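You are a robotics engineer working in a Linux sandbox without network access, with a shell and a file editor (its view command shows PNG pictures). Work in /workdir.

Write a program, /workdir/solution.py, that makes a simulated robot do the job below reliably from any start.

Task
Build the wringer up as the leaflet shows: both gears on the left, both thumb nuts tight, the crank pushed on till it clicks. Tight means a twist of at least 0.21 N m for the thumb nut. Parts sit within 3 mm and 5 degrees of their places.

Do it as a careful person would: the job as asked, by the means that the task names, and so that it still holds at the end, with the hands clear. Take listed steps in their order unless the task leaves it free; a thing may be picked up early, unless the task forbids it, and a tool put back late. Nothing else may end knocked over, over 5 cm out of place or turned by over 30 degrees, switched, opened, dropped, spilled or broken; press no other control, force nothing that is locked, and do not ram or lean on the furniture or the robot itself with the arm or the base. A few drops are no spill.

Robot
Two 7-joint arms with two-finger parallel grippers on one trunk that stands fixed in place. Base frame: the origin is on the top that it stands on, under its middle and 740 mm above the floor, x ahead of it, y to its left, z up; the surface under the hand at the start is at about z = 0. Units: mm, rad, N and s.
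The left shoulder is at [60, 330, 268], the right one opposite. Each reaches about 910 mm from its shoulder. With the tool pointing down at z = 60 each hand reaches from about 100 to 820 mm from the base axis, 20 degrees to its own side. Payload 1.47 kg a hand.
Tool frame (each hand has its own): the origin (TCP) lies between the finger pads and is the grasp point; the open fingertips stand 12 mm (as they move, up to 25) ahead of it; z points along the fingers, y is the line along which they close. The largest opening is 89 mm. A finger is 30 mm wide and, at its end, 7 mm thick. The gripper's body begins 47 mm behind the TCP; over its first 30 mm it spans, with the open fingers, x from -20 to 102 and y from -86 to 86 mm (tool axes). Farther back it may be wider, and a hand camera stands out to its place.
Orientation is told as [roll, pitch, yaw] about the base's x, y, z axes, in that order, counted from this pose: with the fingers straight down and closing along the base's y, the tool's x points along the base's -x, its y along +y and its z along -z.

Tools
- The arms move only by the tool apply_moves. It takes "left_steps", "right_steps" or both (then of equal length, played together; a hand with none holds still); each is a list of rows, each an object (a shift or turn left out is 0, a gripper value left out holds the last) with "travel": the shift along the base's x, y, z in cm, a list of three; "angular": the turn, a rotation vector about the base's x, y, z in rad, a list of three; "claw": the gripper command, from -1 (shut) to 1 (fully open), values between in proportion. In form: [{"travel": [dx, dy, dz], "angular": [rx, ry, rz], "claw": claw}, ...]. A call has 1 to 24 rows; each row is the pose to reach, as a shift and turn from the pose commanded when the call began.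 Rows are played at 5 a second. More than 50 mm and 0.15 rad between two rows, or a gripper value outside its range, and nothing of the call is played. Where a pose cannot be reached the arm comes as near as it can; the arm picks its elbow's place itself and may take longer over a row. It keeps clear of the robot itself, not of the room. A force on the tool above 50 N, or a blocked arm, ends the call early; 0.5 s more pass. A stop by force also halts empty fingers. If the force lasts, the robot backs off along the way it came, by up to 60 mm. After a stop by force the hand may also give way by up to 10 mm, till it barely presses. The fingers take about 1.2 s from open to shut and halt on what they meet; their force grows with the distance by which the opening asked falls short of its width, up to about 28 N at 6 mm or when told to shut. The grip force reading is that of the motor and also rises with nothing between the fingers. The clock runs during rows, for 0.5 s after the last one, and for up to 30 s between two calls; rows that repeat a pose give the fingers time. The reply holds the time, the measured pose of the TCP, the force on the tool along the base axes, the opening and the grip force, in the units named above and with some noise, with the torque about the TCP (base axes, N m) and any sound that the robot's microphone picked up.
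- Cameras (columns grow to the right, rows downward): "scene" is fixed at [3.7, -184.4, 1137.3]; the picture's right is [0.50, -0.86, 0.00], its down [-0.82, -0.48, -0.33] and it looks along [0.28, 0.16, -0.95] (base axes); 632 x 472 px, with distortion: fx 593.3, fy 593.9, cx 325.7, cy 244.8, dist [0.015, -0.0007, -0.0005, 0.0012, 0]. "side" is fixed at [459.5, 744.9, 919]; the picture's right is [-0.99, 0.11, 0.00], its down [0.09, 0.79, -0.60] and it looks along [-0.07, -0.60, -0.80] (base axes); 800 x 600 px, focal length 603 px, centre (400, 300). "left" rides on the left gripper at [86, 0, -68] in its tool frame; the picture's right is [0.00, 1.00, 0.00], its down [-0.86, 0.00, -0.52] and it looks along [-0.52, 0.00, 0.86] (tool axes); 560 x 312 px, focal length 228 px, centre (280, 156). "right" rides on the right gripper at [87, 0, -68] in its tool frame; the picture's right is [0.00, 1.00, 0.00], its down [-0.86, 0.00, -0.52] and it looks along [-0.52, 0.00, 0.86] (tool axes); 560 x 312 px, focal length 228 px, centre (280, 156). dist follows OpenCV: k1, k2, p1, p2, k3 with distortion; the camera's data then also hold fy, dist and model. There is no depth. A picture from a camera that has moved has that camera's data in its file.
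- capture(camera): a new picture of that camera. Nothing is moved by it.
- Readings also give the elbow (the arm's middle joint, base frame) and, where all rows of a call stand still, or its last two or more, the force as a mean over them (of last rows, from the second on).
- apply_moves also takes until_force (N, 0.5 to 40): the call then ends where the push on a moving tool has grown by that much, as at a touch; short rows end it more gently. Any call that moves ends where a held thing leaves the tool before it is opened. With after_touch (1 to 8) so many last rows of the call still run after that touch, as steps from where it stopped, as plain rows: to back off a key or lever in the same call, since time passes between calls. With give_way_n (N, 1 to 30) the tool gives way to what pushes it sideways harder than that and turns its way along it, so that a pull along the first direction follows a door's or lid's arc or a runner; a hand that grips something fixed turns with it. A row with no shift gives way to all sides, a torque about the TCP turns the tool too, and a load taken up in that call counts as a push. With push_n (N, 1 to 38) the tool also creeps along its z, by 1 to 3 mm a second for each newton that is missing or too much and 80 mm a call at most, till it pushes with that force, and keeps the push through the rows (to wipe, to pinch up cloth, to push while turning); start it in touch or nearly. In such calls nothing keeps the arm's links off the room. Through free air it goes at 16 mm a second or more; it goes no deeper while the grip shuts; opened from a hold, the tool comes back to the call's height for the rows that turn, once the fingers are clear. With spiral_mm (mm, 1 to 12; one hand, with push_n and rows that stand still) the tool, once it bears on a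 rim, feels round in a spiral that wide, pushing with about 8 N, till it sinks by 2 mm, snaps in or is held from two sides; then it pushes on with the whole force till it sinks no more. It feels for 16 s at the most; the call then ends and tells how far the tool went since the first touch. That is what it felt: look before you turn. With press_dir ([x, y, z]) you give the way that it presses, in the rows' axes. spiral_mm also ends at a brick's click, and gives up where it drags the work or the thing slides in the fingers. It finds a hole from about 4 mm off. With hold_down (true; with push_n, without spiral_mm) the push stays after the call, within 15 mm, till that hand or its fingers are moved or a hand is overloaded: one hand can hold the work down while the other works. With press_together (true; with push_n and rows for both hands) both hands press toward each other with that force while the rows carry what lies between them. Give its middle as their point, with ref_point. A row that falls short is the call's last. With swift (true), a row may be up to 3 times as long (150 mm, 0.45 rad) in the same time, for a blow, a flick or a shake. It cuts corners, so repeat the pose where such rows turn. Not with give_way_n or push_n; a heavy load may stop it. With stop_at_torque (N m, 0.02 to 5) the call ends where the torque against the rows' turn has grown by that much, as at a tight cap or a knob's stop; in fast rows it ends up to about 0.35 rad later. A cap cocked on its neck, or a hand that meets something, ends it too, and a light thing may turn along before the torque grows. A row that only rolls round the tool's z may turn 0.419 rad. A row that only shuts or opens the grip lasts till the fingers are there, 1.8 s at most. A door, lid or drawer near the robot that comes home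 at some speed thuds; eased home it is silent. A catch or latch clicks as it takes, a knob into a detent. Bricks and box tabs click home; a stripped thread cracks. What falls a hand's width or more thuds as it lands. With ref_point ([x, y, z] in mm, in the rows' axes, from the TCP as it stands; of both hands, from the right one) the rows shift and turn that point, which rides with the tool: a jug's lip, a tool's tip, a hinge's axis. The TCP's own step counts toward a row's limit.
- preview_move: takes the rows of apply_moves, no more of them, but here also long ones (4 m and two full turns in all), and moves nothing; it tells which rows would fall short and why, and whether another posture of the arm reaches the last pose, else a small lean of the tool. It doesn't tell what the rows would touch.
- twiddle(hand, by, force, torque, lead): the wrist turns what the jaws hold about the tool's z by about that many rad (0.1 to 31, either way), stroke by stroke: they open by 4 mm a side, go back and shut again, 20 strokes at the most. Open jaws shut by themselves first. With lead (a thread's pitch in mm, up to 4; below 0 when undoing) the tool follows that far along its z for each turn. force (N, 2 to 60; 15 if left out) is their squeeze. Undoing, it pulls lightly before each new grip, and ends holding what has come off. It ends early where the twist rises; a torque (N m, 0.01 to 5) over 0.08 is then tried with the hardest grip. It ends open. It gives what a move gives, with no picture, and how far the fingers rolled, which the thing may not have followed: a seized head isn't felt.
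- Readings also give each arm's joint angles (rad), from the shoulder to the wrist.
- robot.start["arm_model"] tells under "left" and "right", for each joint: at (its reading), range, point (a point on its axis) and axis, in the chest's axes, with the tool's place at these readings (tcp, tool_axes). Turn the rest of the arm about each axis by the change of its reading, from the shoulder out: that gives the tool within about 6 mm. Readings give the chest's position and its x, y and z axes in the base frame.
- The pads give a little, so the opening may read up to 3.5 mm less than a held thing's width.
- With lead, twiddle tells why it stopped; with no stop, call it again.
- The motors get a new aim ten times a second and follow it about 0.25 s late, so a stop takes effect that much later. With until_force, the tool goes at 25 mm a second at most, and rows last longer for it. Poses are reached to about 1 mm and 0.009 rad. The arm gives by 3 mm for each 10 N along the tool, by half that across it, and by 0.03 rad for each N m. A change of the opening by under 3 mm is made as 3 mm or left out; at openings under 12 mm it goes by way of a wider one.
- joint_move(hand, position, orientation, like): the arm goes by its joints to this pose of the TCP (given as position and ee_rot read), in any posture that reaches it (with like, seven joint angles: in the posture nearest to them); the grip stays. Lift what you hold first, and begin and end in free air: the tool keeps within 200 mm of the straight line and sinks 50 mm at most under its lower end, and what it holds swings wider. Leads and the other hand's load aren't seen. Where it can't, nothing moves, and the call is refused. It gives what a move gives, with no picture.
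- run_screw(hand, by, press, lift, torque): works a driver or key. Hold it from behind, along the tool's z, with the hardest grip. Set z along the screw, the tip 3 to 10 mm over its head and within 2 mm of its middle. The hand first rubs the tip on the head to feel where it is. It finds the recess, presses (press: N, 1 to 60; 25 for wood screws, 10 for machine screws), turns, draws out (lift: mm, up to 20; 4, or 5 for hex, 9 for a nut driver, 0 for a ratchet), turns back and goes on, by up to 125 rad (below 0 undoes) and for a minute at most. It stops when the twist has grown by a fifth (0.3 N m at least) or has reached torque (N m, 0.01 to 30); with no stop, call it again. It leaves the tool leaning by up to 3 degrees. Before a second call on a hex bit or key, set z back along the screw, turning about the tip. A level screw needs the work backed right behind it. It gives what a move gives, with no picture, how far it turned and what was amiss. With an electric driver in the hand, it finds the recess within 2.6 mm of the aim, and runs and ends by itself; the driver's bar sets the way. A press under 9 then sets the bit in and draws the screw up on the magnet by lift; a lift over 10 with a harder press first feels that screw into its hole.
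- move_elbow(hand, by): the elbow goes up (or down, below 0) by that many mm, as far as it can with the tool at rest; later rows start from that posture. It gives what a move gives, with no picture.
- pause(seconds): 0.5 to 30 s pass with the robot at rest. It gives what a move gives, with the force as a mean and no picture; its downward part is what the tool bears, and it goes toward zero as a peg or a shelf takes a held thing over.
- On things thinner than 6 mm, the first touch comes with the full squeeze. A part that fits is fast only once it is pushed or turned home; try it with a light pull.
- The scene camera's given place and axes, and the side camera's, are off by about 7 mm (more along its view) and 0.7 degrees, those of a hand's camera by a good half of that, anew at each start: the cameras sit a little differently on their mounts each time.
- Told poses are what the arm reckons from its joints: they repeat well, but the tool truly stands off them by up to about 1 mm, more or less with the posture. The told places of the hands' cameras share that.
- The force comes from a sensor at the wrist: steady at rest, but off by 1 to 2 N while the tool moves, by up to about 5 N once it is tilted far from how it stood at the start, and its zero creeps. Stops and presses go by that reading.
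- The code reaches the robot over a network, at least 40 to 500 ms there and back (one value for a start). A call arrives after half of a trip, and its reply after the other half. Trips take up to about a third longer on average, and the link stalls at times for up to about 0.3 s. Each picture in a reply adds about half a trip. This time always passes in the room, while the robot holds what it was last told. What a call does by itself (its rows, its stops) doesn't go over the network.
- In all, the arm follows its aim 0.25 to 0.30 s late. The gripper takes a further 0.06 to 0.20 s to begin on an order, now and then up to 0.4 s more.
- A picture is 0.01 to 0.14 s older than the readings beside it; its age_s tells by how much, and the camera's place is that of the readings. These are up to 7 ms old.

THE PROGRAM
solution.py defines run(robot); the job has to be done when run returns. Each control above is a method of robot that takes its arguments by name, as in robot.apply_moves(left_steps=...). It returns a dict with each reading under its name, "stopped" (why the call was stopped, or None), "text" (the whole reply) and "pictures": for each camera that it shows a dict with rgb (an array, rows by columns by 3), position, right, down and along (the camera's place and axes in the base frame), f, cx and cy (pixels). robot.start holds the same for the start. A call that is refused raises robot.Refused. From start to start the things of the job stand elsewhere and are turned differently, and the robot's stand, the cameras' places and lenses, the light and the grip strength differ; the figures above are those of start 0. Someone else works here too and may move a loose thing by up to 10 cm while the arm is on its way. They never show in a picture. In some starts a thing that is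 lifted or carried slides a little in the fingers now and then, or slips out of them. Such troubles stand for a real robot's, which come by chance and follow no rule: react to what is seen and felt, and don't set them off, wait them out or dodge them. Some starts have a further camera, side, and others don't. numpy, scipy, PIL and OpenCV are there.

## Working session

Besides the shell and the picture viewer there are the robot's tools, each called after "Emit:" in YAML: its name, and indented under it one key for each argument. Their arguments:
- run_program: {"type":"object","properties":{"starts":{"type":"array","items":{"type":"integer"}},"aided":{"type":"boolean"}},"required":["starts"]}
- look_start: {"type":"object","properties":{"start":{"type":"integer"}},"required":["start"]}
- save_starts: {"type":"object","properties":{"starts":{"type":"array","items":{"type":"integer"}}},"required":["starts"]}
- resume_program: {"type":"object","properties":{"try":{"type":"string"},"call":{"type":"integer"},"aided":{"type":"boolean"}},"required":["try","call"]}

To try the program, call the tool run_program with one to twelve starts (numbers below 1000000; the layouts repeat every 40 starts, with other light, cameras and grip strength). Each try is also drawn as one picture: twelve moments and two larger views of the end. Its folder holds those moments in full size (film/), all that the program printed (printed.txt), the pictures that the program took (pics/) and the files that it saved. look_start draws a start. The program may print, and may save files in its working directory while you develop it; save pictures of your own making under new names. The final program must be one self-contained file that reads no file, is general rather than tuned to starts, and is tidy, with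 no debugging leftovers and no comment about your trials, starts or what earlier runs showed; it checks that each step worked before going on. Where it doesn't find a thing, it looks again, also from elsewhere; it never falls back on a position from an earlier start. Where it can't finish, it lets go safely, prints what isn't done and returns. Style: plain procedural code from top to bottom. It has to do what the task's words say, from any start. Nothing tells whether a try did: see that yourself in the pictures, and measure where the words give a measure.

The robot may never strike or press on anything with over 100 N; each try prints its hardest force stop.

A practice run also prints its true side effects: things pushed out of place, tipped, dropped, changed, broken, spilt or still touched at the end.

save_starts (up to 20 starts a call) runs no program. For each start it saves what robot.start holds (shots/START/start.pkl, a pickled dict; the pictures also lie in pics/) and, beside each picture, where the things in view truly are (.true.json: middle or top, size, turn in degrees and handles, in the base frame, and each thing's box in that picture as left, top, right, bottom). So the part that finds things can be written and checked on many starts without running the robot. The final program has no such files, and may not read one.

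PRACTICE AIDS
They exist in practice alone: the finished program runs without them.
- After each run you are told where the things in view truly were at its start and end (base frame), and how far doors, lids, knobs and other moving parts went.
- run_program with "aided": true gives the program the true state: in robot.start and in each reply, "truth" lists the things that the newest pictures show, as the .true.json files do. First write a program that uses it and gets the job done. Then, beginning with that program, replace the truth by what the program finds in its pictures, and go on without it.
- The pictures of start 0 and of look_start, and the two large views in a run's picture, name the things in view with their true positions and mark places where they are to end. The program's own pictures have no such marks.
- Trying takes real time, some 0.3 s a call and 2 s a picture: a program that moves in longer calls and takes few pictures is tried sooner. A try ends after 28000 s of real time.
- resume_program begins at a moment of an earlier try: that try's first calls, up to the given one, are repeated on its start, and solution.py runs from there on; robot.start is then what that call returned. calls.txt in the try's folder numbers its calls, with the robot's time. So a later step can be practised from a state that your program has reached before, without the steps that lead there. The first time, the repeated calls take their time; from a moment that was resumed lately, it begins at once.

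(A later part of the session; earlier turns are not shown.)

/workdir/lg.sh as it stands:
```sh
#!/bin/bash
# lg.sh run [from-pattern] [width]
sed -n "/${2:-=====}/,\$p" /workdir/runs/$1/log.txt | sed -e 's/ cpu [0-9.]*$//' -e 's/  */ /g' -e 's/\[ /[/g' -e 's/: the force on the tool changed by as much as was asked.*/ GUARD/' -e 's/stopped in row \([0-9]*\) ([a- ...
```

Emit:
run_program:
  starts: [224,225,226,227,228,229,230,231,232,233,234,235]

```text
start 224: the program ran to its end; ended at 2056 s after 968 calls; force stops 0; side effects: none; picture: runs/040_start224/film.png
truly, at the start (base frame, mm): drip pan middle [346.0, -226.0, 10.0], turned -87.0 degrees; bearing fork middle [137.0, 6.0, 25.0], turned -11.0 degrees; bearing fork middle [458.0, -53.0, 25.0], turned 71.0 degrees; driven roller middle [249.0, 361.0, 30.0], turned -180.0 degrees; top roller middle [323.0, 369.0, 30.0], turned -180.0 degrees; pressure block middle [203.0, 103.0, 11.0], turned -113.0 degrees; pressure block middle [163.0, -144.0, 11.0], turned -81.0 degrees; pressure spring middle [239.0, -192.0, 9.0], turned 161.0 degrees; pressure spring middle [408.0, -417.0, 9.0], turned -40.0 degrees; top bar middle [530.0, -285.0, 17.0], turned -90.0 degrees; feed board middle [390.0, 401.0, 16.0], turned -92.0 degrees; feed board middle [484.0, 374.0, 16.0], turned -93.0 degrees; thumb nut middle [348.0, -383.0, 7.0], turned 179.0 degrees; thumb nut middle [197.0, -378.0, 7.0], turned -35.0 degrees; crank handle middle [636.0, 377.0, 12.0], turned 13.0 degrees; leaflet middle [635.0, 86.0, 133.0], turned -93.0 degrees
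truly, at the end (base frame, mm): drip pan middle [340.0, 51.0, 20.0], turned -90.0 degrees; bearing fork middle [340.0, -60.0, 101.0], turned -90.0 degrees; bearing fork middle [339.0, 160.0, 101.0], turned 90.0 degrees; driven roller middle [340.0, 45.0, 88.0], turned -180.0 degrees; top roller middle [340.0, 54.0, 124.0], turned -180.0 degrees; pressure block middle [340.0, -60.0, 141.0], turned -90.0 degrees; pressure block middle [340.0, 160.0, 141.0], turned -90.0 degrees; pressure spring middle [342.0, 160.0, 150.0], turned -94.0 degrees; pressure spring middle [339.0, -60.0, 151.0], turned -40.0 degrees; top bar middle [340.0, 51.0, 166.0], turned -90.0 degrees; feed board middle [398.0, 50.0, 92.0], turned -90.0 degrees; feed board middle [282.0, 50.0, 92.0], turned -90.0 degrees; thumb nut middle [360.0, 160.0, 178.0], turned -125.0 degrees; thumb nut middle [360.0, -60.0, 178.0], turned 148.0 degrees; crank handle middle [341.0, -112.0, 54.0], turned 2.0 degrees; milk hopper middle [445.0, 745.0, 34.0], turned -90.0 degrees
left spring: the pressure spring was not caught
right thumb nut: the thumb nut left the left hand

start 225: the program ran to its end; ended at 1884 s after 853 calls; force stops 0; side effects: none; picture: runs/040_start225/film.png
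truly, at the start (base frame, mm): drip pan middle [387.0, -582.0, 10.0], turned -91.0 degrees; bearing fork middle [229.0, -340.0, 25.0], turned 122.0 degrees; bearing fork middle [354.0, -450.0, 25.0], turned 125.0 degrees; driven roller middle [249.0, 61.0, 30.0], turned -180.0 degrees; top roller middle [323.0, 69.0, 30.0], turned -180.0 degrees; pressure block middle [189.0, -511.0, 11.0], turned -120.0 degrees; pressure block middle [129.0, -625.0, 11.0], turned -41.0 degrees; pressure spring middle [481.0, -332.0, 9.0], turned 67.0 degrees; pressure spring middle [238.0, -389.0, 9.0], turned 44.0 degrees; top bar middle [530.0, -585.0, 17.0], turned -90.0 degrees; feed board middle [399.0, 76.0, 16.0], turned -93.0 degrees; feed board middle [481.0, 79.0, 16.0], turned -88.0 degrees; thumb nut middle [183.0, -571.0, 7.0], turned -80.0 degrees; thumb nut middle [267.0, -646.0, 7.0], turned 32.0 degrees; crank handle middle [617.0, 75.0, 12.0], turned -16.0 degrees; leaflet middle [644.0, -206.0, 133.0], turned -88.0 degrees
truly, at the end (base frame, mm): drip pan middle [340.0, -250.0, 20.0], turned -90.0 degrees; bearing fork middle [341.0, -140.0, 101.0], turned 90.0 degrees; bearing fork middle [341.0, -360.0, 101.0], turned 90.0 degrees; driven roller middle [341.0, -255.0, 88.0], turned 0.0 degrees; top roller middle [340.0, -247.0, 124.0], turned 0.0 degrees; pressure block middle [340.0, -360.0, 141.0], turned -90.0 degrees; pressure block middle [340.0, -140.0, 141.0], turned 90.0 degrees; pressure spring middle [340.0, -140.0, 150.0], turned 68.0 degrees; pressure spring middle [340.0, -360.0, 150.0], turned 133.0 degrees; top bar middle [341.0, -249.0, 166.0], turned -90.0 degrees; feed board middle [398.0, -251.0, 92.0], turned -90.0 degrees; feed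 board middle [283.0, -250.0, 92.0], turned -90.0 degrees; thumb nut middle [360.0, -360.0, 178.0], turned -34.0 degrees; thumb nut middle [360.0, -140.0, 178.0], turned 122.0 degrees; crank handle middle [341.0, -412.0, 54.0], turned 1.0 degrees; cream spout middle [448.0, 622.0, 24.0], turned -20.0 degrees

start 226: the program ran to its end; ended at 1887 s after 880 calls; force stops 0; side effects: none; picture: runs/040_start226/film.png
truly, at the start (base frame, mm): drip pan middle [200.0, -300.0, 10.0], turned 87.0 degrees; bearing fork middle [494.0, -26.0, 25.0], turned 85.0 degrees; bearing fork middle [193.0, -26.0, 25.0], turned 5.0 degrees; driven roller middle [249.0, 361.0, 30.0], turned -180.0 degrees; top roller middle [323.0, 369.0, 30.0], turned -180.0 degrees; pressure block middle [121.0, -153.0, 11.0], turned 119.0 degrees; pressure block middle [83.0, -81.0, 11.0], turned -57.0 degrees; pressure spring middle [288.0, -95.0, 9.0], turned -167.0 degrees; pressure spring middle [349.0, -176.0, 9.0], turned 4.0 degrees; top bar middle [527.0, -294.0, 17.0], turned -90.0 degrees; feed board middle [394.0, 368.0, 16.0], turned -83.0 degrees; feed board middle [489.0, 417.0, 16.0], turned -85.0 degrees; thumb nut middle [430.0, -179.0, 7.0], turned -91.0 degrees; thumb nut middle [401.0, -399.0, 7.0], turned 91.0 degrees; crank handle middle [606.0, 373.0, 12.0], turned -36.0 degrees; leaflet middle [644.0, 69.0, 133.0], turned -91.0 degrees
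truly, at the end (base frame, mm): drip pan middle [340.0, 51.0, 20.0], turned 90.0 degrees; bearing fork middle [340.0, 160.0, 101.0], turned 90.0 degrees; bearing fork middle [340.0, -60.0, 101.0], turned -90.0 degrees; driven roller middle [340.0, 46.0, 88.0], turned -180.0 degrees; top roller middle [340.0, 54.0, 124.0], turned 0.0 degrees; pressure block middle [339.0, 160.0, 141.0], turned 90.0 degrees; pressure block middle [340.0, -60.0, 141.0], turned -90.0 degrees; pressure spring middle [339.0, -60.0, 150.0], turned -74.0 degrees; pressure spring middle [339.0, 160.0, 151.0], turned 67.0 degrees; top bar middle [340.0, 51.0, 166.0], turned -90.0 degrees; feed board middle [282.0, 50.0, 92.0], turned -90.0 degrees; feed board middle [398.0, 50.0, 92.0], turned -90.0 degrees; thumb nut middle [360.0, 160.0, 178.0], turned -67.0 degrees; thumb nut middle [360.0, -60.0, 178.0], turned 110.0 degrees; crank handle middle [340.0, -111.0, 54.0], turned 180.0 degrees; milk hopper middle [445.0, 745.0, 34.0], turned -90.0 degrees

start 227: the program ran to its end; ended at 2221 s after 948 calls; force stops 0; side effects: none; picture: runs/040_start227/film.png
truly, at the start (base frame, mm): drip pan middle [282.0, -102.0, 10.0], turned -178.0 degrees; bearing fork middle [124.0, 194.0, 25.0], turned 63.0 degrees; bearing fork middle [306.0, -313.0, 25.0], turned -3.0 degrees; driven roller middle [199.0, 411.0, 30.0], turned -180.0 degrees; top roller middle [273.0, 419.0, 30.0], turned -180.0 degrees; pressure block middle [167.0, -295.0, 11.0], turned -152.0 degrees; pressure block middle [190.0, -354.0, 11.0], turned 145.0 degrees; pressure spring middle [184.0, 16.0, 9.0], turned -39.0 degrees; pressure spring middle [69.0, -247.0, 9.0], turned 123.0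 degrees; top bar middle [480.0, -235.0, 17.0], turned -90.0 degrees; feed board middle [330.0, 422.0, 14.0], turned -90.0 degrees; feed board middle [442.0, 432.0, 16.0], turned -85.0 degrees; thumb nut middle [352.0, -185.0, 7.0], turned -3.0 degrees; thumb nut middle [263.0, -262.0, 7.0], turned 104.0 degrees; crank handle middle [559.0, 462.0, 12.0], turned -18.0 degrees; leaflet middle [602.0, 157.0, 133.0], turned -91.0 degrees
truly, at the end (base frame, mm): drip pan middle [290.0, 100.0, 20.0], turned -90.0 degrees; bearing fork middle [290.0, 209.0, 101.0], turned 90.0 degrees; bearing fork middle [290.0, -10.0, 101.0], turned 90.0 degrees; driven roller middle [291.0, 95.0, 88.0], turned 0.0 degrees; top roller middle [291.0, 103.0, 124.0], turned 0.0 degrees; pressure block middle [289.0, -11.0, 141.0], turned -90.0 degrees; pressure block middle [290.0, 209.0, 141.0], turned 90.0 degrees; pressure spring middle [291.0, 210.0, 150.0], turned 23.0 degrees; pressure spring middle [289.0, -10.0, 151.0], turned -67.0 degrees; top bar middle [290.0, 101.0, 166.0], turned -90.0 degrees; feed board middle [348.0, 101.0, 92.0], turned 90.0 degrees; feed board middle [232.0, 100.0, 92.0], turned -90.0 degrees; thumb nut middle [310.0, 210.0, 178.0], turned 27.0 degrees; thumb nut middle [310.0, -10.0, 178.0], turned 94.0 degrees; crank handle middle [291.0, -62.0, 54.0], turned 2.0 degrees; milk hopper middle [395.0, 795.0, 34.0], turned -90.0 degrees

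start 228: the program ran to its end; ended at 1896 s after 855 calls; force stops 0; side effects: none; picture: runs/040_start228/film.png
truly, at the start (base frame, mm): drip pan middle [423.0, -563.0, 10.0], turned -81.0 degrees; bearing fork middle [281.0, -672.0, 25.0], turned 81.0 degrees; bearing fork middle [137.0, -607.0, 25.0], turned 29.0 degrees; driven roller middle [249.0, 61.0, 30.0], turned -180.0 degrees; top roller middle [323.0, 69.0, 30.0], turned -180.0 degrees; pressure block middle [499.0, -293.0, 11.0], turned 92.0 degrees; pressure block middle [441.0, -707.0, 11.0], turned 67.0 degrees; pressure spring middle [211.0, -467.0, 9.0], turned 86.0 degrees; pressure spring middle [256.0, -438.0, 9.0], turned -165.0 degrees; top bar middle [530.0, -585.0, 17.0], turned -90.0 degrees; feed board middle [396.0, 108.0, 16.0], turned -91.0 degrees; feed board middle [482.0, 75.0, 16.0], turned -90.0 degrees; thumb nut middle [230.0, -579.0, 7.0], turned -178.0 degrees; thumb nut middle [168.0, -713.0, 7.0], turned 76.0 degrees; crank handle middle [587.0, 118.0, 12.0], turned -26.0 degrees
truly, at the end (base frame, mm): drip pan middle [341.0, -250.0, 20.0], turned -90.0 degrees; bearing fork middle [340.0, -141.0, 101.0], turned 90.0 degrees; bearing fork middle [340.0, -360.0, 101.0], turned 90.0 degrees; driven roller middle [341.0, -255.0, 88.0], turned 0.0 degrees; top roller middle [341.0, -246.0, 124.0], turned 0.0 degrees; pressure block middle [339.0, -361.0, 141.0], turned -90.0 degrees; pressure block middle [339.0, -141.0, 141.0], turned 90.0 degrees; pressure spring middle [339.0, -360.0, 151.0], turned 113.0 degrees; pressure spring middle [339.0, -141.0, 151.0], turned 107.0 degrees; top bar middle [341.0, -249.0, 166.0], turned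 -90.0 degrees; feed board middle [397.0, -250.0, 92.0], turned -90.0 degrees; feed board middle [283.0, -250.0, 92.0], turned -90.0 degrees; thumb nut middle [360.0, -360.0, 178.0], turned -21.0 degrees; thumb nut middle [360.0, -140.0, 178.0], turned 167.0 degrees; crank handle middle [341.0, -412.0, 54.0], turned 177.0 degrees; cream spout middle [449.0, 621.0, 24.0], turned -20.0 degrees

start 229: the program ran to its end; ended at 2089 s after 976 calls; force stops 0; side effects: none; picture: runs/040_start229/film.png
truly, at the start (base frame, mm): drip pan middle [405.0, -332.0, 10.0], turned -89.0 degrees; bearing fork middle [389.0, -104.0, 25.0], turned 127.0 degrees; bearing fork middle [86.0, -189.0, 25.0], turned -97.0 degrees; driven roller middle [249.0, 361.0, 30.0], turned -180.0 degrees; top roller middle [323.0, 369.0, 30.0], turned -180.0 degrees; pressure block middle [233.0, -24.0, 11.0], turned 138.0 degrees; pressure block middle [176.0, -227.0, 11.0], turned -135.0 degrees; pressure spring middle [170.0, -135.0, 9.0], turned 82.0 degrees; pressure spring middle [464.0, -33.0, 9.0], turned 4.0 degrees; top bar middle [530.0, -285.0, 17.0], turned -90.0 degrees; feed board middle [401.0, 376.0, 16.0], turned -98.0 degrees; feed board middle [496.0, 339.0, 16.0], turned -92.0 degrees; thumb nut middle [217.0, -306.0, 7.0], turned -79.0 degrees; thumb nut middle [244.0, -380.0, 7.0], turned -148.0 degrees; crank handle middle [634.0, 379.0, 12.0], turned 19.0 degrees; leaflet middle [646.0, 66.0, 133.0], turned -90.0 degrees
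truly, at the end (base frame, mm): drip pan middle [340.0, 51.0, 20.0], turned -90.0 degrees; bearing fork middle [340.0, -60.0, 101.0], turned 90.0 degrees; bearing fork middle [340.0, 160.0, 101.0], turned -90.0 degrees; driven roller middle [340.0, 45.0, 88.0], turned -180.0 degrees; top roller middle [340.0, 54.0, 124.0], turned 0.0 degrees; pressure block middle [340.0, -60.0, 141.0], turned 90.0 degrees; pressure block middle [339.0, 160.0, 141.0], turned -90.0 degrees; pressure spring middle [339.0, -61.0, 151.0], turned 144.0 degrees; pressure spring middle [339.0, 160.0, 151.0], turned 5.0 degrees; top bar middle [340.0, 51.0, 166.0], turned -90.0 degrees; feed board middle [398.0, 49.0, 92.0], turned -90.0 degrees; feed board middle [282.0, 51.0, 92.0], turned -90.0 degrees; thumb nut middle [360.0, 160.0, 178.0], turned -24.0 degrees; thumb nut middle [360.0, -60.0, 178.0], turned -158.0 degrees; crank handle middle [341.0, -112.0, 54.0], turned 179.0 degrees; milk hopper middle [445.0, 745.0, 34.0], turned -90.0 degrees
right pressure block: the pressure block does not lie as it was seen

start 230: the program ran to its end; ended at 1962 s after 946 calls; force stops 0; side effects: none; picture: runs/040_start230/film.png
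truly, at the start (base frame, mm): drip pan middle [346.0, -230.0, 10.0], turned 92.0 degrees; bearing fork middle [95.0, 56.0, 25.0], turned 18.0 degrees; bearing fork middle [35.0, -215.0, 25.0], turned 6.0 degrees; driven roller middle [199.0, 411.0, 30.0], turned -180.0 degrees; top roller middle [273.0, 419.0, 30.0], turned -180.0 degrees; pressure block middle [97.0, -41.0, 11.0], turned -71.0 degrees; pressure block middle [420.0, -254.0, 11.0], turned -14.0 degrees; pressure spring middle [230.0, -290.0, 9.0], turned -67.0 degrees; pressure spring middle [333.0, -383.0, 9.0], turned 178.0 degrees; top bar middle [480.0, -235.0, 17.0], turned -90.0 degrees; feed board middle [358.0, 419.0, 16.0], turned -88.0 degrees; feed board middle [434.0, 435.0, 16.0], turned -88.0 degrees; thumb nut middle [211.0, -234.0, 7.0], turned -63.0 degrees; thumb nut middle [141.0, -247.0, 7.0], turned 74.0 degrees; crank handle middle [540.0, 439.0, 12.0], turned 17.0 degrees; leaflet middle [581.0, 143.0, 133.0], turned -88.0 degrees
truly, at the end (base frame, mm): drip pan middle [290.0, 100.0, 20.0], turned 90.0 degrees; bearing fork middle [290.0, -10.0, 101.0], turned 90.0 degrees; bearing fork middle [289.0, 210.0, 101.0], turned -90.0 degrees; driven roller middle [290.0, 96.0, 88.0], turned 0.0 degrees; top roller middle [290.0, 104.0, 124.0], turned 0.0 degrees; pressure block middle [290.0, -10.0, 141.0], turned -90.0 degrees; pressure block middle [289.0, 210.0, 141.0], turned 90.0 degrees; pressure spring middle [289.0, 210.0, 151.0], turned 22.0 degrees; pressure spring middle [289.0, -10.0, 151.0], turned 178.0 degrees; top bar middle [291.0, 101.0, 166.0], turned -90.0 degrees; feed board middle [347.0, 101.0, 92.0], turned -90.0 degrees; feed board middle [232.0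, 101.0, 92.0], turned -90.0 degrees; thumb nut middle [310.0, 210.0, 178.0], turned -34.0 degrees; thumb nut middle [310.0, -10.0, 178.0], turned 92.0 degrees; crank handle middle [291.0, -61.0, 54.0], turned 1.0 degrees; milk hopper middle [395.0, 795.0, 34.0], turned -90.0 degrees

start 231: the program ran to its end; ended at 1986 s after 941 calls; force stops 0; side effects: none; picture: runs/040_start231/film.png
truly, at the start (base frame, mm): drip pan middle [383.0, -309.0, 10.0], turned 77.0 degrees; bearing fork middle [162.0, 59.0, 25.0], turned 33.0 degrees; bearing fork middle [182.0, -193.0, 25.0], turned -37.0 degrees; driven roller middle [249.0, 361.0, 30.0], turned -180.0 degrees; top roller middle [323.0, 369.0, 30.0], turned -180.0 degrees; pressure block middle [298.0, -121.0, 11.0], turned 4.0 degrees; pressure block middle [403.0, -109.0, 11.0], turned 22.0 degrees; pressure spring middle [460.0, -54.0, 9.0], turned 55.0 degrees; pressure spring middle [227.0, 25.0, 9.0], turned 15.0 degrees; top bar middle [530.0, -285.0, 17.0], turned -90.0 degrees; feed board middle [390.0, 369.0, 16.0], turned -93.0 degrees; feed board middle [477.0, 374.0, 16.0], turned -95.0 degrees; thumb nut middle [297.0, -177.0, 7.0], turned 16.0 degrees; thumb nut middle [288.0, -325.0, 7.0], turned 163.0 degrees; crank handle middle [579.0, 400.0, 12.0], turned 6.0 degrees; leaflet middle [647.0, 101.0, 133.0], turned -91.0 degrees
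truly, at the end (base frame, mm): drip pan middle [340.0, 51.0, 20.0], turned 90.0 degrees; bearing fork middle [341.0, -60.0, 101.0], turned -90.0 degrees; bearing fork middle [340.0, 160.0, 101.0], turned 90.0 degrees; driven roller middle [341.0, 45.0, 88.0], turned -180.0 degrees; top roller middle [341.0, 54.0, 124.0], turned -180.0 degrees; pressure block middle [339.0, 160.0, 141.0], turned 90.0 degrees; pressure block middle [340.0, -60.0, 141.0], turned 90.0 degrees; pressure spring middle [339.0, 159.0, 151.0], turned 85.0 degrees; pressure spring middle [339.0, -60.0, 151.0], turned -45.0 degrees; top bar middle [340.0, 51.0, 166.0], turned -90.0 degrees; feed board middle [398.0, 50.0, 92.0], turned -90.0 degrees; feed board middle [282.0, 51.0, 92.0], turned -90.0 degrees; thumb nut middle [360.0, 160.0, 178.0], turned 38.0 degrees; thumb nut middle [360.0, -60.0, 178.0], turned 147.0 degrees; crank handle middle [341.0, -111.0, 54.0], turned 3.0 degrees; milk hopper middle [445.0, 745.0, 34.0], turned -90.0 degrees
crank: the crank left the left hand

start 232: the program ran to its end; ended at 2765 s after 1258 calls; force stops 0; side effects: none; picture: runs/040_start232/film.png
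truly, at the start (base frame, mm): drip pan middle [395.0, -564.0, 10.0], turned 92.0 degrees; bearing fork middle [210.0, -238.0, 25.0], turned 117.0 degrees; bearing fork middle [205.0, -487.0, 25.0], turned -175.0 degrees; driven roller middle [249.0, 61.0, 30.0], turned -180.0 degrees; top roller middle [323.0, 69.0, 30.0], turned -180.0 degrees; pressure block middle [337.0, -423.0, 11.0], turned -24.0 degrees; pressure block middle [92.0, -653.0, 11.0], turned -112.0 degrees; pressure spring middle [586.0, -566.0, 9.0], turned 95.0 degrees; pressure spring middle [252.0, -395.0, 9.0], turned -53.0 degrees; top bar middle [530.0, -585.0, 17.0], turned -90.0 degrees; feed board middle [408.0, 75.0, 16.0], turned -90.0 degrees; feed board middle [482.0, 75.0, 16.0], turned -90.0 degrees; thumb nut middle [270.0, -523.0, 7.0], turned 156.0 degrees; thumb nut middle [308.0, -709.0, 7.0], turned 54.0 degrees; crank handle middle [577.0, 74.0, 12.0], turned -31.0 degrees
truly, at the end (base frame, mm): drip pan middle [340.0, -251.0, 20.0], turned 90.0 degrees; bearing fork middle [341.0, -140.0, 101.0], turned 90.0 degrees; bearing fork middle [340.0, -360.0, 101.0], turned -90.0 degrees; driven roller middle [341.0, -254.0, 88.0], turned 0.0 degrees; top roller middle [341.0, -246.0, 124.0], turned 180.0 degrees; pressure block middle [340.0, -360.0, 141.0], turned 90.0 degrees; pressure block middle [340.0, -140.0, 141.0], turned -90.0 degrees; pressure spring middle [339.0, -140.0, 151.0], turned 105.0 degrees; pressure spring middle [339.0, -361.0, 151.0], turned 7.0 degrees; top bar middle [341.0, -249.0, 166.0], turned -90.0 degrees; feed board middle [283.0, -251.0, 92.0], turned -90.0 degrees; feed board middle [398.0, -250.0, 92.0], turned -90.0 degrees;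 thumb nut middle [360.0, -360.0, 178.0], turned -22.0 degrees; thumb nut middle [360.0, -140.0, 178.0], turned 139.0 degrees; crank handle middle [341.0, -411.0, 54.0], turned 178.0 degrees; cream spout middle [448.0, 622.0, 24.0], turned -20.0 degrees
right thumb nut: the right thumb nut is not in its place
right thumb nut: no way was found to bring the right thumb nut to its place
crank: the crank left the left hand

start 233: the program ran to its end; ended at 1874 s after 869 calls; force stops 0; side effects: none; picture: runs/040_start233/film.png
truly, at the start (base frame, mm): drip pan middle [350.0, -412.0, 10.0], turned 175.0 degrees; bearing fork middle [219.0, 16.0, 25.0], turned 117.0 degrees; bearing fork middle [144.0, -97.0, 25.0], turned 11.0 degrees; driven roller middle [249.0, 261.0, 30.0], turned -180.0 degrees; top roller middle [323.0, 269.0, 30.0], turned -180.0 degrees; pressure block middle [225.0, -256.0, 11.0], turned -160.0 degrees; pressure block middle [324.0, -300.0, 11.0], turned -141.0 degrees; pressure spring middle [462.0, -99.0, 9.0], turned 43.0 degrees; pressure spring middle [340.0, -225.0, 9.0], turned -10.0 degrees; top bar middle [530.0, -395.0, 17.0], turned -92.0 degrees; feed board middle [394.0, 316.0, 16.0], turned -92.0 degrees; feed board middle [504.0, 285.0, 16.0], turned -86.0 degrees; thumb nut middle [200.0, -324.0, 7.0], turned -32.0 degrees; thumb nut middle [119.0, -419.0, 7.0], turned -179.0 degrees; crank handle middle [618.0, 271.0, 12.0], turned -22.0 degrees; leaflet middle [649.0, -30.0, 133.0], turned -90.0 degrees
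truly, at the end (base frame, mm): drip pan middle [340.0, -50.0, 20.0], turned 90.0 degrees; bearing fork middle [341.0, -160.0, 101.0], turned 90.0 degrees; bearing fork middle [340.0, 60.0, 101.0], turned 90.0 degrees; driven roller middle [341.0, -54.0, 88.0], turned -180.0 degrees; top roller middle [340.0, -46.0, 124.0], turned -180.0 degrees; pressure block middle [339.0, 60.0, 141.0], turned -90.0 degrees; pressure block middle [340.0, -160.0, 141.0], turned -90.0 degrees; pressure spring middle [338.0, 59.0, 150.0], turned 43.0 degrees; pressure spring middle [338.0, -161.0, 150.0], turned 23.0 degrees; top bar middle [341.0, -50.0, 166.0], turned -90.0 degrees; feed board middle [398.0, -49.0, 92.0], turned -90.0 degrees; feed board middle [282.0, -50.0, 92.0], turned -90.0 degrees; thumb nut middle [360.0, 60.0, 178.0], turned 54.0 degrees; thumb nut middle [360.0, -160.0, 178.0], turned 174.0 degrees; crank handle middle [342.0, -211.0, 54.0], turned 1.0 degrees; milk hopper middle [445.0, 645.0, 34.0], turned -90.0 degrees

start 234: the program ran to its end; ended at 2200 s after 952 calls; force stops 0; side effects: none; picture: runs/040_start234/film.png
truly, at the start (base frame, mm): drip pan middle [434.0, -217.0, 10.0], turned 93.0 degrees; bearing fork middle [499.0, 19.0, 25.0], turned -132.0 degrees; bearing fork middle [248.0, -292.0, 25.0], turned 117.0 degrees; driven roller middle [249.0, 361.0, 30.0], turned -180.0 degrees; top roller middle [323.0, 369.0, 30.0], turned -180.0 degrees; pressure block middle [332.0, -208.0, 11.0], turned -15.0 degrees; pressure block middle [170.0, -187.0, 11.0], turned 156.0 degrees; pressure spring middle [241.0, -114.0, 9.0], turned -122.0 degrees; pressure spring middle [593.0, -207.0, 9.0], turned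 -121.0 degrees; top bar middle [530.0, -285.0, 17.0], turned -90.0 degrees; feed board middle [402.0, 378.0, 16.0], turned -91.0 degrees; feed board middle [479.0, 383.0, 16.0], turned -88.0 degrees; thumb nut middle [79.0, -215.0, 7.0], turned -36.0 degrees; thumb nut middle [122.0, -399.0, 7.0], turned -15.0 degrees; crank handle middle [600.0, 405.0, 12.0], turned -17.0 degrees; leaflet middle [640.0, 92.0, 133.0], turned -90.0 degrees
truly, at the end (base frame, mm): drip pan middle [341.0, 51.0, 20.0], turned 90.0 degrees; bearing fork middle [340.0, 160.0, 101.0], turned -90.0 degrees; bearing fork middle [340.0, -60.0, 101.0], turned 90.0 degrees; driven roller middle [340.0, 45.0, 88.0], turned -180.0 degrees; top roller middle [340.0, 53.0, 124.0], turned 0.0 degrees; pressure block middle [339.0, 160.0, 141.0], turned 90.0 degrees; pressure block middle [340.0, -59.0, 141.0], turned 90.0 degrees; pressure spring middle [338.0, 160.0, 150.0], turned -30.0 degrees; pressure spring middle [588.0, -123.0, 10.0], turned -19.0 degrees; top bar middle [530.0, -285.0, 17.0], turned -90.0 degrees; feed board middle [402.0, 378.0, 16.0], turned -91.0 degrees; feed board middle [479.0, 383.0, 16.0], turned -88.0 degrees; thumb nut middle [79.0, -215.0, 7.0], turned -36.0 degrees; thumb nut middle [122.0, -399.0, 7.0], turned -15.0 degrees; crank handle middle [600.0, 405.0, 12.0], turned -17.0 degrees; milk hopper middle [445.0, 745.0, 34.0], turned -90.0 degrees
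right pressure block: the pressure block left the left hand
left spring: the pressure spring left the right hand
right spring: no way was found to bring the right spring to its place
right spring: no way was found to bring the right spring to its place
right spring: no way was found to bring the right spring to its place
right spring: no way was found to bring the right spring to its place
right spring: no way was found to bring the right spring to its place
right spring: no way was found to bring the right spring to its place
right spring: no way was found to bring the right spring to its place
right spring: no way was found to bring the right spring to its place
right spring: no way was found to bring the right spring to its place
right spring: no way was found to bring the right spring to its place
right spring: the pressure spring was not found
Giving up: the right spring could not be fitted. Not done: right spring, top bar, left thumb nut, right thumb nut, near feed board, far feed board, crank.

start 235: the program ran to its end; ended at 1949 s after 886 calls; force stops 0; side effects: none; picture: runs/040_start235/film.png
truly, at the start (base frame, mm): drip pan middle [372.0, -192.0, 10.0], turned -93.0 degrees; bearing fork middle [118.0, 176.0, 25.0], turned -8.0 degrees; bearing fork middle [91.0, -196.0, 25.0], turned 148.0 degrees; driven roller middle [199.0, 411.0, 30.0], turned -180.0 degrees; top roller middle [273.0, 419.0, 30.0], turned -180.0 degrees; pressure block middle [401.0, -34.0, 11.0], turned -90.0 degrees; pressure block middle [421.0, -321.0, 11.0], turned 175.0 degrees; pressure spring middle [393.0, 56.0, 9.0], turned -120.0 degrees; pressure spring middle [168.0, 62.0, 9.0], turned 102.0 degrees; top bar middle [480.0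, -235.0, 17.0], turned -90.0 degrees; feed board middle [350.0, 421.0, 16.0], turned -89.0 degrees; feed board middle [440.0, 397.0, 16.0], turned -97.0 degrees; thumb nut middle [224.0, -127.0, 7.0], turned 130.0 degrees; thumb nut middle [256.0, -375.0, 7.0], turned -171.0 degrees; crank handle middle [587.0, 411.0, 12.0], turned 16.0 degrees; leaflet middle [599.0, 117.0, 133.0], turned -90.0 degrees
truly, at the end (base frame, mm): drip pan middle [290.0, 101.0, 20.0], turned -90.0 degrees; bearing fork middle [290.0, 210.0, 101.0], turned -90.0 degrees; bearing fork middle [290.0, -10.0, 101.0], turned 90.0 degrees; driven roller middle [291.0, 95.0, 88.0], turned 0.0 degrees; top roller middle [291.0, 104.0, 124.0], turned 0.0 degrees; pressure block middle [289.0, 210.0, 141.0], turned -90.0 degrees; pressure block middle [290.0, -10.0, 141.0], turned -90.0 degrees; pressure spring middle [289.0, 209.0, 151.0], turned -118.0 degrees; pressure spring middle [289.0, -11.0, 151.0], turned 42.0 degrees; top bar middle [290.0, 100.0, 166.0], turned -90.0 degrees; feed board middle [347.0, 100.0, 92.0], turned -90.0 degrees; feed board middle [233.0, 100.0, 92.0], turned -90.0 degrees; thumb nut middle [310.0, 210.0, 178.0], turned 150.0 degrees; thumb nut middle [310.0, -10.0, 178.0], turned -158.0 degrees; crank handle middle [291.0, -61.0, 54.0], turned 179.0 degrees; milk hopper middle [395.0, 795.0, 34.0], turned -90.0 degrees
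right pressure block: the pressure block does not lie as it was seen
far feed board: the feed board left the left hand
```

```bash
cd /workdir && grep -c POSTURE runs/040_*/log.txt; grep -h POSTURE runs/040_*/log.txt | cut -c1-260 | head -40; ./lg.sh 040_start234 "===== left spring" 200 | head -90
```

```text
runs/040_start224/log.txt:2
runs/040_start225/log.txt:3
runs/040_start226/log.txt:2
runs/040_start227/log.txt:2
runs/040_start228/log.txt:0
runs/040_start229/log.txt:1
runs/040_start230/log.txt:2
runs/040_start231/log.txt:0
runs/040_start232/log.txt:3
runs/040_start233/log.txt:1
runs/040_start234/log.txt:1
runs/040_start235/log.txt:4
[33 68] POSTURE left from [0.47, -0.68, 0.04, 2.19, 0.1, 1.65, 1.86] like [0.26, -1.72, 0.0, 2.68, 0.21, 1.81, 2.71] got [-1.76, -1.61, -0.06, 2.5, 0.34, 2.57, 0.87] None
[572 963] POSTURE right from [0.42, 0.01, 0.41, 2.04, -0.0, 1.1, -0.74] like [0.98, 0.01, -0.05, 2.02, -0.0, 1.12, -0.63] got [0.48, 0.01, 0.47, 2.02, -0.01, 1.12, -0.62] None
[277 568] POSTURE right from [0.04, -0.78, -0.47, 1.72, 0.44, 1.43, -0.28] like [1.19, -1.51, -0.21, 2.26, 0.18, 1.3, 0.63] got [0.22, -1.24, -0.3, 2.18, 0.86, 1.78, -0.02] None
[337 668] POSTURE right from [1.49, -0.32, 0.04, 2.5, -0.56, 1.58, -0.66] like [0.92, -1.46, 0.06, 2.4, 0.2, 1.9, -0.6] got [0.61, -0.98, 0.1, 2.22, -2.85, -1.65, 2.25] None
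[339 674] POSTURE right from [0.24, -1.13, -0.2, 2.29, -2.24, -1.03, 1.13] like [0.15, -0.82, -0.78, 2.56, -1.06, -0.24, 2.01] got [0.28, -0.85, -0.86, 2.34, -1.99, -0.15, 2.91] None
[32 66] POSTURE left from [0.76, 0.05, 0.02, 1.86, -0.0, 1.3, 0.0] like [0.25, -1.73, 0.0, 2.68, 0.22, 1.82, 2.7] got [-1.76, -1.61, -0.05, 2.5, 0.34, 2.57, 0.87] None
[591 1066] POSTURE left from [1.21, -0.34, -1.62, 1.54, 0.24, 1.92, 1.86] like [1.48, -1.74, -0.6, 1.96, 0.85, 2.16, 1.05] got [0.86, 0.84, -2.26, 1.97, -0.83, 2.13, 3.05] None
[737 1804] POSTURE left from [1.26, -0.83, 0.07, 2.91, -0.42, 0.99, -0.04] like [1.15, -1.56, 0.08, 2.42, -0.19, 1.22, 0.61] got [1.85, -0.94, 0.2, 2.0, 2.38, -1.46, -1.85] None
[738 1809] POSTURE left from [1.85, -0.94, 0.2, 2.0, 2.38, -1.46, -1.85] like [0.83, -1.62, -0.43, 2.24, 1.94, -1.63, 0.69] got [0.29, -1.26, -0.68, 2.16, 2.37, -1.14, 0.28] None
[33 69] POSTURE left from [0.45, -0.68, 0.0, 2.19, 0.1, 1.67, 1.82] like [0.14, -1.72, 0.0, 2.67, 0.26, 1.84, 2.61] got [-1.76, -1.61, -0.06, 2.49, 0.34, 2.57, 0.87] None
[770 1650] POSTURE left from [1.25, -0.84, 0.09, 2.92, -0.42, 0.99, -0.04] like [0.73, -1.21, -0.04, 2.62, 0.64, 1.03, 0.41] got [1.94, -0.99, -0.38, 2.16, 2.62, -0.98, -1.66] None
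[771 1654] POSTURE left from [1.94, -0.99, -0.38, 2.16, 2.62, -0.98, -1.66] like [0.08, -0.7, -0.04, 2.49, 0.43, -0.31, -0.6] got [-0.54, -0.76, 0.4, 2.24, 1.94, 0.15, -1.82] None
[621 1185] POSTURE left from [1.08, 0.28, -0.23, 1.83, -0.36, 0.61, -1.14] like [1.0, 0.46, -0.03, 2.16, 0.51, -1.63, -0.59] got [-0.0, -0.12, 0.95, 2.42, -2.6, 1.36, 2.49] None
[716 1384] POSTURE right from [0.47, -0.77, 0.3, 2.1, -0.11, 1.72, 0.07] like [0.98, -1.46, 0.34, 2.42, -0.4, 1.71, 0.94] got [2.9, -1.03, -0.04, 2.2, -0.63, 2.74, 2.4] None
[821 1700] POSTURE right from [0.97, -0.72, -1.58, 1.68, -0.09, 1.56, -0.04] like [0.1, -1.51, -0.4, 2.64, 0.1, 1.48, -0.8] got [-0.49, -1.3, -0.25, 2.61, 0.46, 1.65, -1.29] None
[849 1849] POSTURE left from [1.28, -0.17, -1.87, 1.5, -0.01, 1.9, 0.72] like [0.57, -0.06, -1.38, 2.2, -0.78, -0.77, -1.11] got [0.86, -0.74, -1.23, 1.94, -2.92, 0.11, 0.57] None
[640 1276] POSTURE left from [1.1, 0.01, -1.0, 2.07, -0.19, 0.37, 0.67] like [0.57, -0.0, 0.0, 2.61, -0.37, -0.51, 0.21] got [1.25, -0.0, -0.67, 2.61, -0.36, -0.51, 0.21] None
[238 498] POSTURE right from [-0.54, -0.37, 0.25, 2.63, -0.63, -0.16, 0.73] like [-0.83, -0.14, 0.64, 2.66, -1.67, -1.63, 0.57] got [0.92, -1.25, -0.79, 2.92, 0.87, 0.73, -1.72] None
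[240 504] POSTURE right from [0.04, 0.14, -0.32, 3.0, -0.34, -1.07, -1.38] like [-0.69, 0.66, 0.41, 2.71, -1.9, -1.3, -0.1] got [1.09, -0.88, -1.45, 2.98, 0.91, 0.93, -2.47] None
[456 900] POSTURE left from [1.28, -0.16, -1.87, 1.5, -0.0, 1.9, 0.71] like [1.0, -1.35, -0.11, 2.08, -0.47, 2.49, 0.25] got [-0.38, -1.21, -0.09, 2.2, -0.27, 1.98, -0.92] None
[878 1937] POSTURE right from [0.72, -0.04, -0.93, 2.62, -0.75, -0.65, -1.86] like [0.04, 0.0, 0.11, 2.68, -1.76, -0.95, -2.57] got [0.82, 0.01, -0.66, 2.67, -1.76, -0.96, -2.57] None
[437 783] ===== left spring
[444 798] examine 0.95 [0.7 -0. 0.1]
[449 806] pick_up pressure spring right sup 0.95 moved [0.4 -0. 0.1] width 16.5 cost 0.1 lean 0
[455 815] joint_move right [471.7, -34.6, 144.7] [0.6, 0.2, 0.1] 0.0 | stopped (right hand): the held thing left the tool; the commanded pose is now the measured one
[455 816] PRINT left spring: the pressure spring left the right hand
[455 816] ===== left spring
[473 861] identify 1 views at [587.5 -132.6 0. ]: pressure spring 0.00 [587.5 -122.5 9. ] up [0. 0. 1.]
[513 947] identify 1 views at [585. -130.1 0. ]: pressure spring 0.00 [587.8 -122.4 9. ] up [0. 0. 1.]
[556 1063] identify 1 views at [585. -130.1 0. ]: pressure spring 0.79 [587.9 -124.8 9. ] up [0. 0. 1.]
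[560 1072] identify 2 views at [585. -130.1 0. ]: pressure spring 0.71 [588.6 -124.4 9.1] up [0. 0. 1.]
[563 1079] identify 3 views at [585. -130.1 0. ]: pressure spring 0.65 [588.2 -124.2 9.2] up [0. 0. 1.]
[563 1079] find_again pressure spring
[570 1092] examine 0.84 [0.2 0.3 0.2]
[575 1099] pick_up pressure spring left sup 0.84 moved [0.8 -1.9 0. ] width 16.5 cost 0.2 lean 0
[583 1120] post_watcher ['right', 'left'] cam [-54. 124. 210.]
[586 1121] mg 2 sup 0.74 change [1.8 -0.1 0.8 -0. 0.1 -0. ] at [-2.7 109.7 212.8 0.3 0. -179.8] 
[591 1126] mg 2 sup 0.57 change [0.8 0.4 -0.9 -0. -0. -0. ] at [-1.6 109.7 163.3 -0.1 -0.1 179.6] 
[593 1130] insert at [-0.8 110.4 141.4 -0.1 0.3 -179.8] F [0.5, 0.1, 0.8]
[599 1135] inspect [-1.6 0.3 -0.6 -0.4 0.1 -0. ] sup 0.73 
[599 1135] ===== right spring
[599 1135] plan_relay False
[599 1135] plan_rescue False
[599 1135] drag False pressure spring from [588.2 -124.2 9.2] to [588.2 -124.2 9.2]
[599 1135] PRINT right spring: no way was found to bring the right spring to its place
[599 1135] ===== right spring
[618 1199] identify 1 views at [585. -135.1 0. ]: pressure spring 0.77 [587.7 -123.9 9. ] up [-0. 0. 1.]
[623 1210] identify 2 views at [585. -135.1 0. ]: pressure spring 0.62 [588.7 -123.6 9.1] up [-0. 0. 1.]
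[626 1218] identify 3 views at [585. -135.1 0. ]: pressure spring 0.66 [587.8 -123.4 9.3] up [0. 0. 1.]
[626 1218] find_again pressure spring
[626 1218] plan_relay False
[626 1218] plan_rescue False
[626 1218] drag False pressure spring from [587.8 -123.4 9.3] to [587.8 -123.4 9.3]
[626 1218] PRINT right spring: no way was found to bring the right spring to its place
[626 1218] ===== right spring
[635 1263] identify 1 views at [585. -132.6 0. ]: pressure spring 0.00 [588.7 -122.5 9. ] up [0. 0. 1.]
[640 1276] POSTURE left from [1.1, 0.01, -1.0, 2.07, -0.19, 0.37, 0.67] like [0.57, -0.0, 0.0, 2.61, -0.37, -0.51, 0.21] got [1.25, -0.0, -0.67, 2.61, -0.36, -0.51, 0.21] None
[648 1291] identify 1 views at [587.5 -132.6 0. ]: pressure spring 0.00 [587.5 -121.6 9. ] up [0. 0. 1.]
[689 1378] identify 1 views at [585. -130.1 0. ]: pressure spring 0.66 [587. -122.6 9. ] up [0. -0. 1.]
[693 1385] identify 2 views at [585. -130.1 0. ]: pressure spring 0.57 [586.5 -123.1 9. ] up [0. 0. 1.]
[698 1397] identify 3 views at [585. -130.1 0. ]: pressure spring 0.64 [586.2 -122.8 9.1] up [0. 0. 1.]
[698 1397] find_again pressure spring
[698 1397] plan_relay False
[698 1397] plan_rescue False
[698 1397] drag False pressure spring from [586.2 -122.8 9.1] to [586.2 -122.8 9.1]
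[698 1397] PRINT right spring: no way was found to bring the right spring to its place
[698 1397] ===== right spring
[705 1437] identify 1 views at [587.5 -135.1 0. ]: pressure spring 0.84 [587.2 -124.5 9. ] up [-0. 0. 1.]
[709 1446] identify 2 views at [587.5 -135.1 0. ]: pressure spring 0.81 [587.3 -124. 9.1] up [0. 0. 1.]
[709 1446] find_again pressure spring
[709 1446] plan_relay False
[709 1446] plan_rescue False
[709 1446] drag False pressure spring from [587.3 -124. 9.1] to [587.3 -124. 9.1]
[709 1446] PRINT right spring: no way was found to bring the right spring to its place
[709 1446] ===== right spring
[716 1484] identify 1 views at [587.5 -135.1 0. ]: pressure spring 0.82 [587.3 -124.3 9. ] up [-0. 0. 1.]
[720 1490] identify 2 views at [587.5 -135.1 0. ]: pressure spring 0.84 [587.3 -123.1 9.1] up [0. 0. 1.]
[720 1490] find_again pressure spring
[720 1490] plan_relay False
[720 1490] plan_rescue False
[720 1490] drag False pressure spring from [587.3 -123.1 9.1] to [587.3 -123.1 9.1]
[720 1490] PRINT right spring: no way was found to bring the right spring to its place
[720 1490] ===== right spring
[727 1528] identify 1 views at [587.5 -135.1 0. ]: pressure spring 0.68 [586.8 -124.6 9. ] up [-0. 0. 1.]
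[731 1534] identify 2 views at [587.5 -135.1 0. ]: pressure spring 0.72 [587.5 -122.8 9.1] up [0. 0. 1.]
[736 1547] identify 3 views at [587.5 -135.1 0. ]: pressure spring 0.67 [587.4 -125.2 9. ] up [0. 0. 1.]
[736 1547] find_again pressure spring
[736 1547] plan_relay False
[736 1547] plan_rescue False
[736 1547] drag False pressure spring from [587.4 -125.2 9. ] to [587.4 -125.2 9. ]
[736 1547] PRINT right spring: no way was found to bring the right spring to its place
[736 1547] ===== right spring
[742 1587] identify 1 views at [587.5 -132.6 0. ]: pressure spring 0.85 [588.2 -124.6 9. ] up [-0. 0. 1.]
[747 1598] identify 2 views at [587.5 -132.6 0. ]: pressure spring 0.76 [587.7 -124.4 9. ] up [0. 0. 1.]
[747 1598] find_again pressure spring
[747 1598] plan_relay False
[747 1598] plan_rescue False
[747 1598] drag False pressure spring from [587.7 -124.4 9. ] to [587.7 -124.4 9. ]
[747 1598] PRINT right spring: no way was found to bring the right spring to its place
[747 1598] ===== right spring
[754 1635] identify 1 views at [587.5 -135.1 0. ]: pressure spring 0.71 [586.7 -124.9 9. ] up [0. 0. 1.]
[758 1641] identify 2 views at [587.5 -135.1 0. ]: pressure spring 0.66 [587.3 -124.3 9. ] up [0. 0. 1.]
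[763 1653] identify 3 views at [587.5 -135.1 0. ]: pressure spring 0.65 [587.2 -125.5 9. ] up [0. -0. 1.]
[763 1653] find_again pressure spring
[763 1653] plan_relay False
[763 1653] plan_rescue False
[763 1653] drag False pressure spring from [587.2 -125.5 9. ] to [587.2 -125.5 9. ]
[763 1653] PRINT right spring: no way was found to bring the right spring to its place
[763 1653] ===== right spring
[769 1693] identify 1 views at [587.5 -132.6 0. ]: pressure spring 0.83 [587.6 -124.5 9. ] up [-0. 0. 1.]
[774 1703] identify 2 views at [587.5 -132.6 0. ]: pressure spring 0.89 [587.4 -123.3 9.1] up [0. 0. 1.]
```

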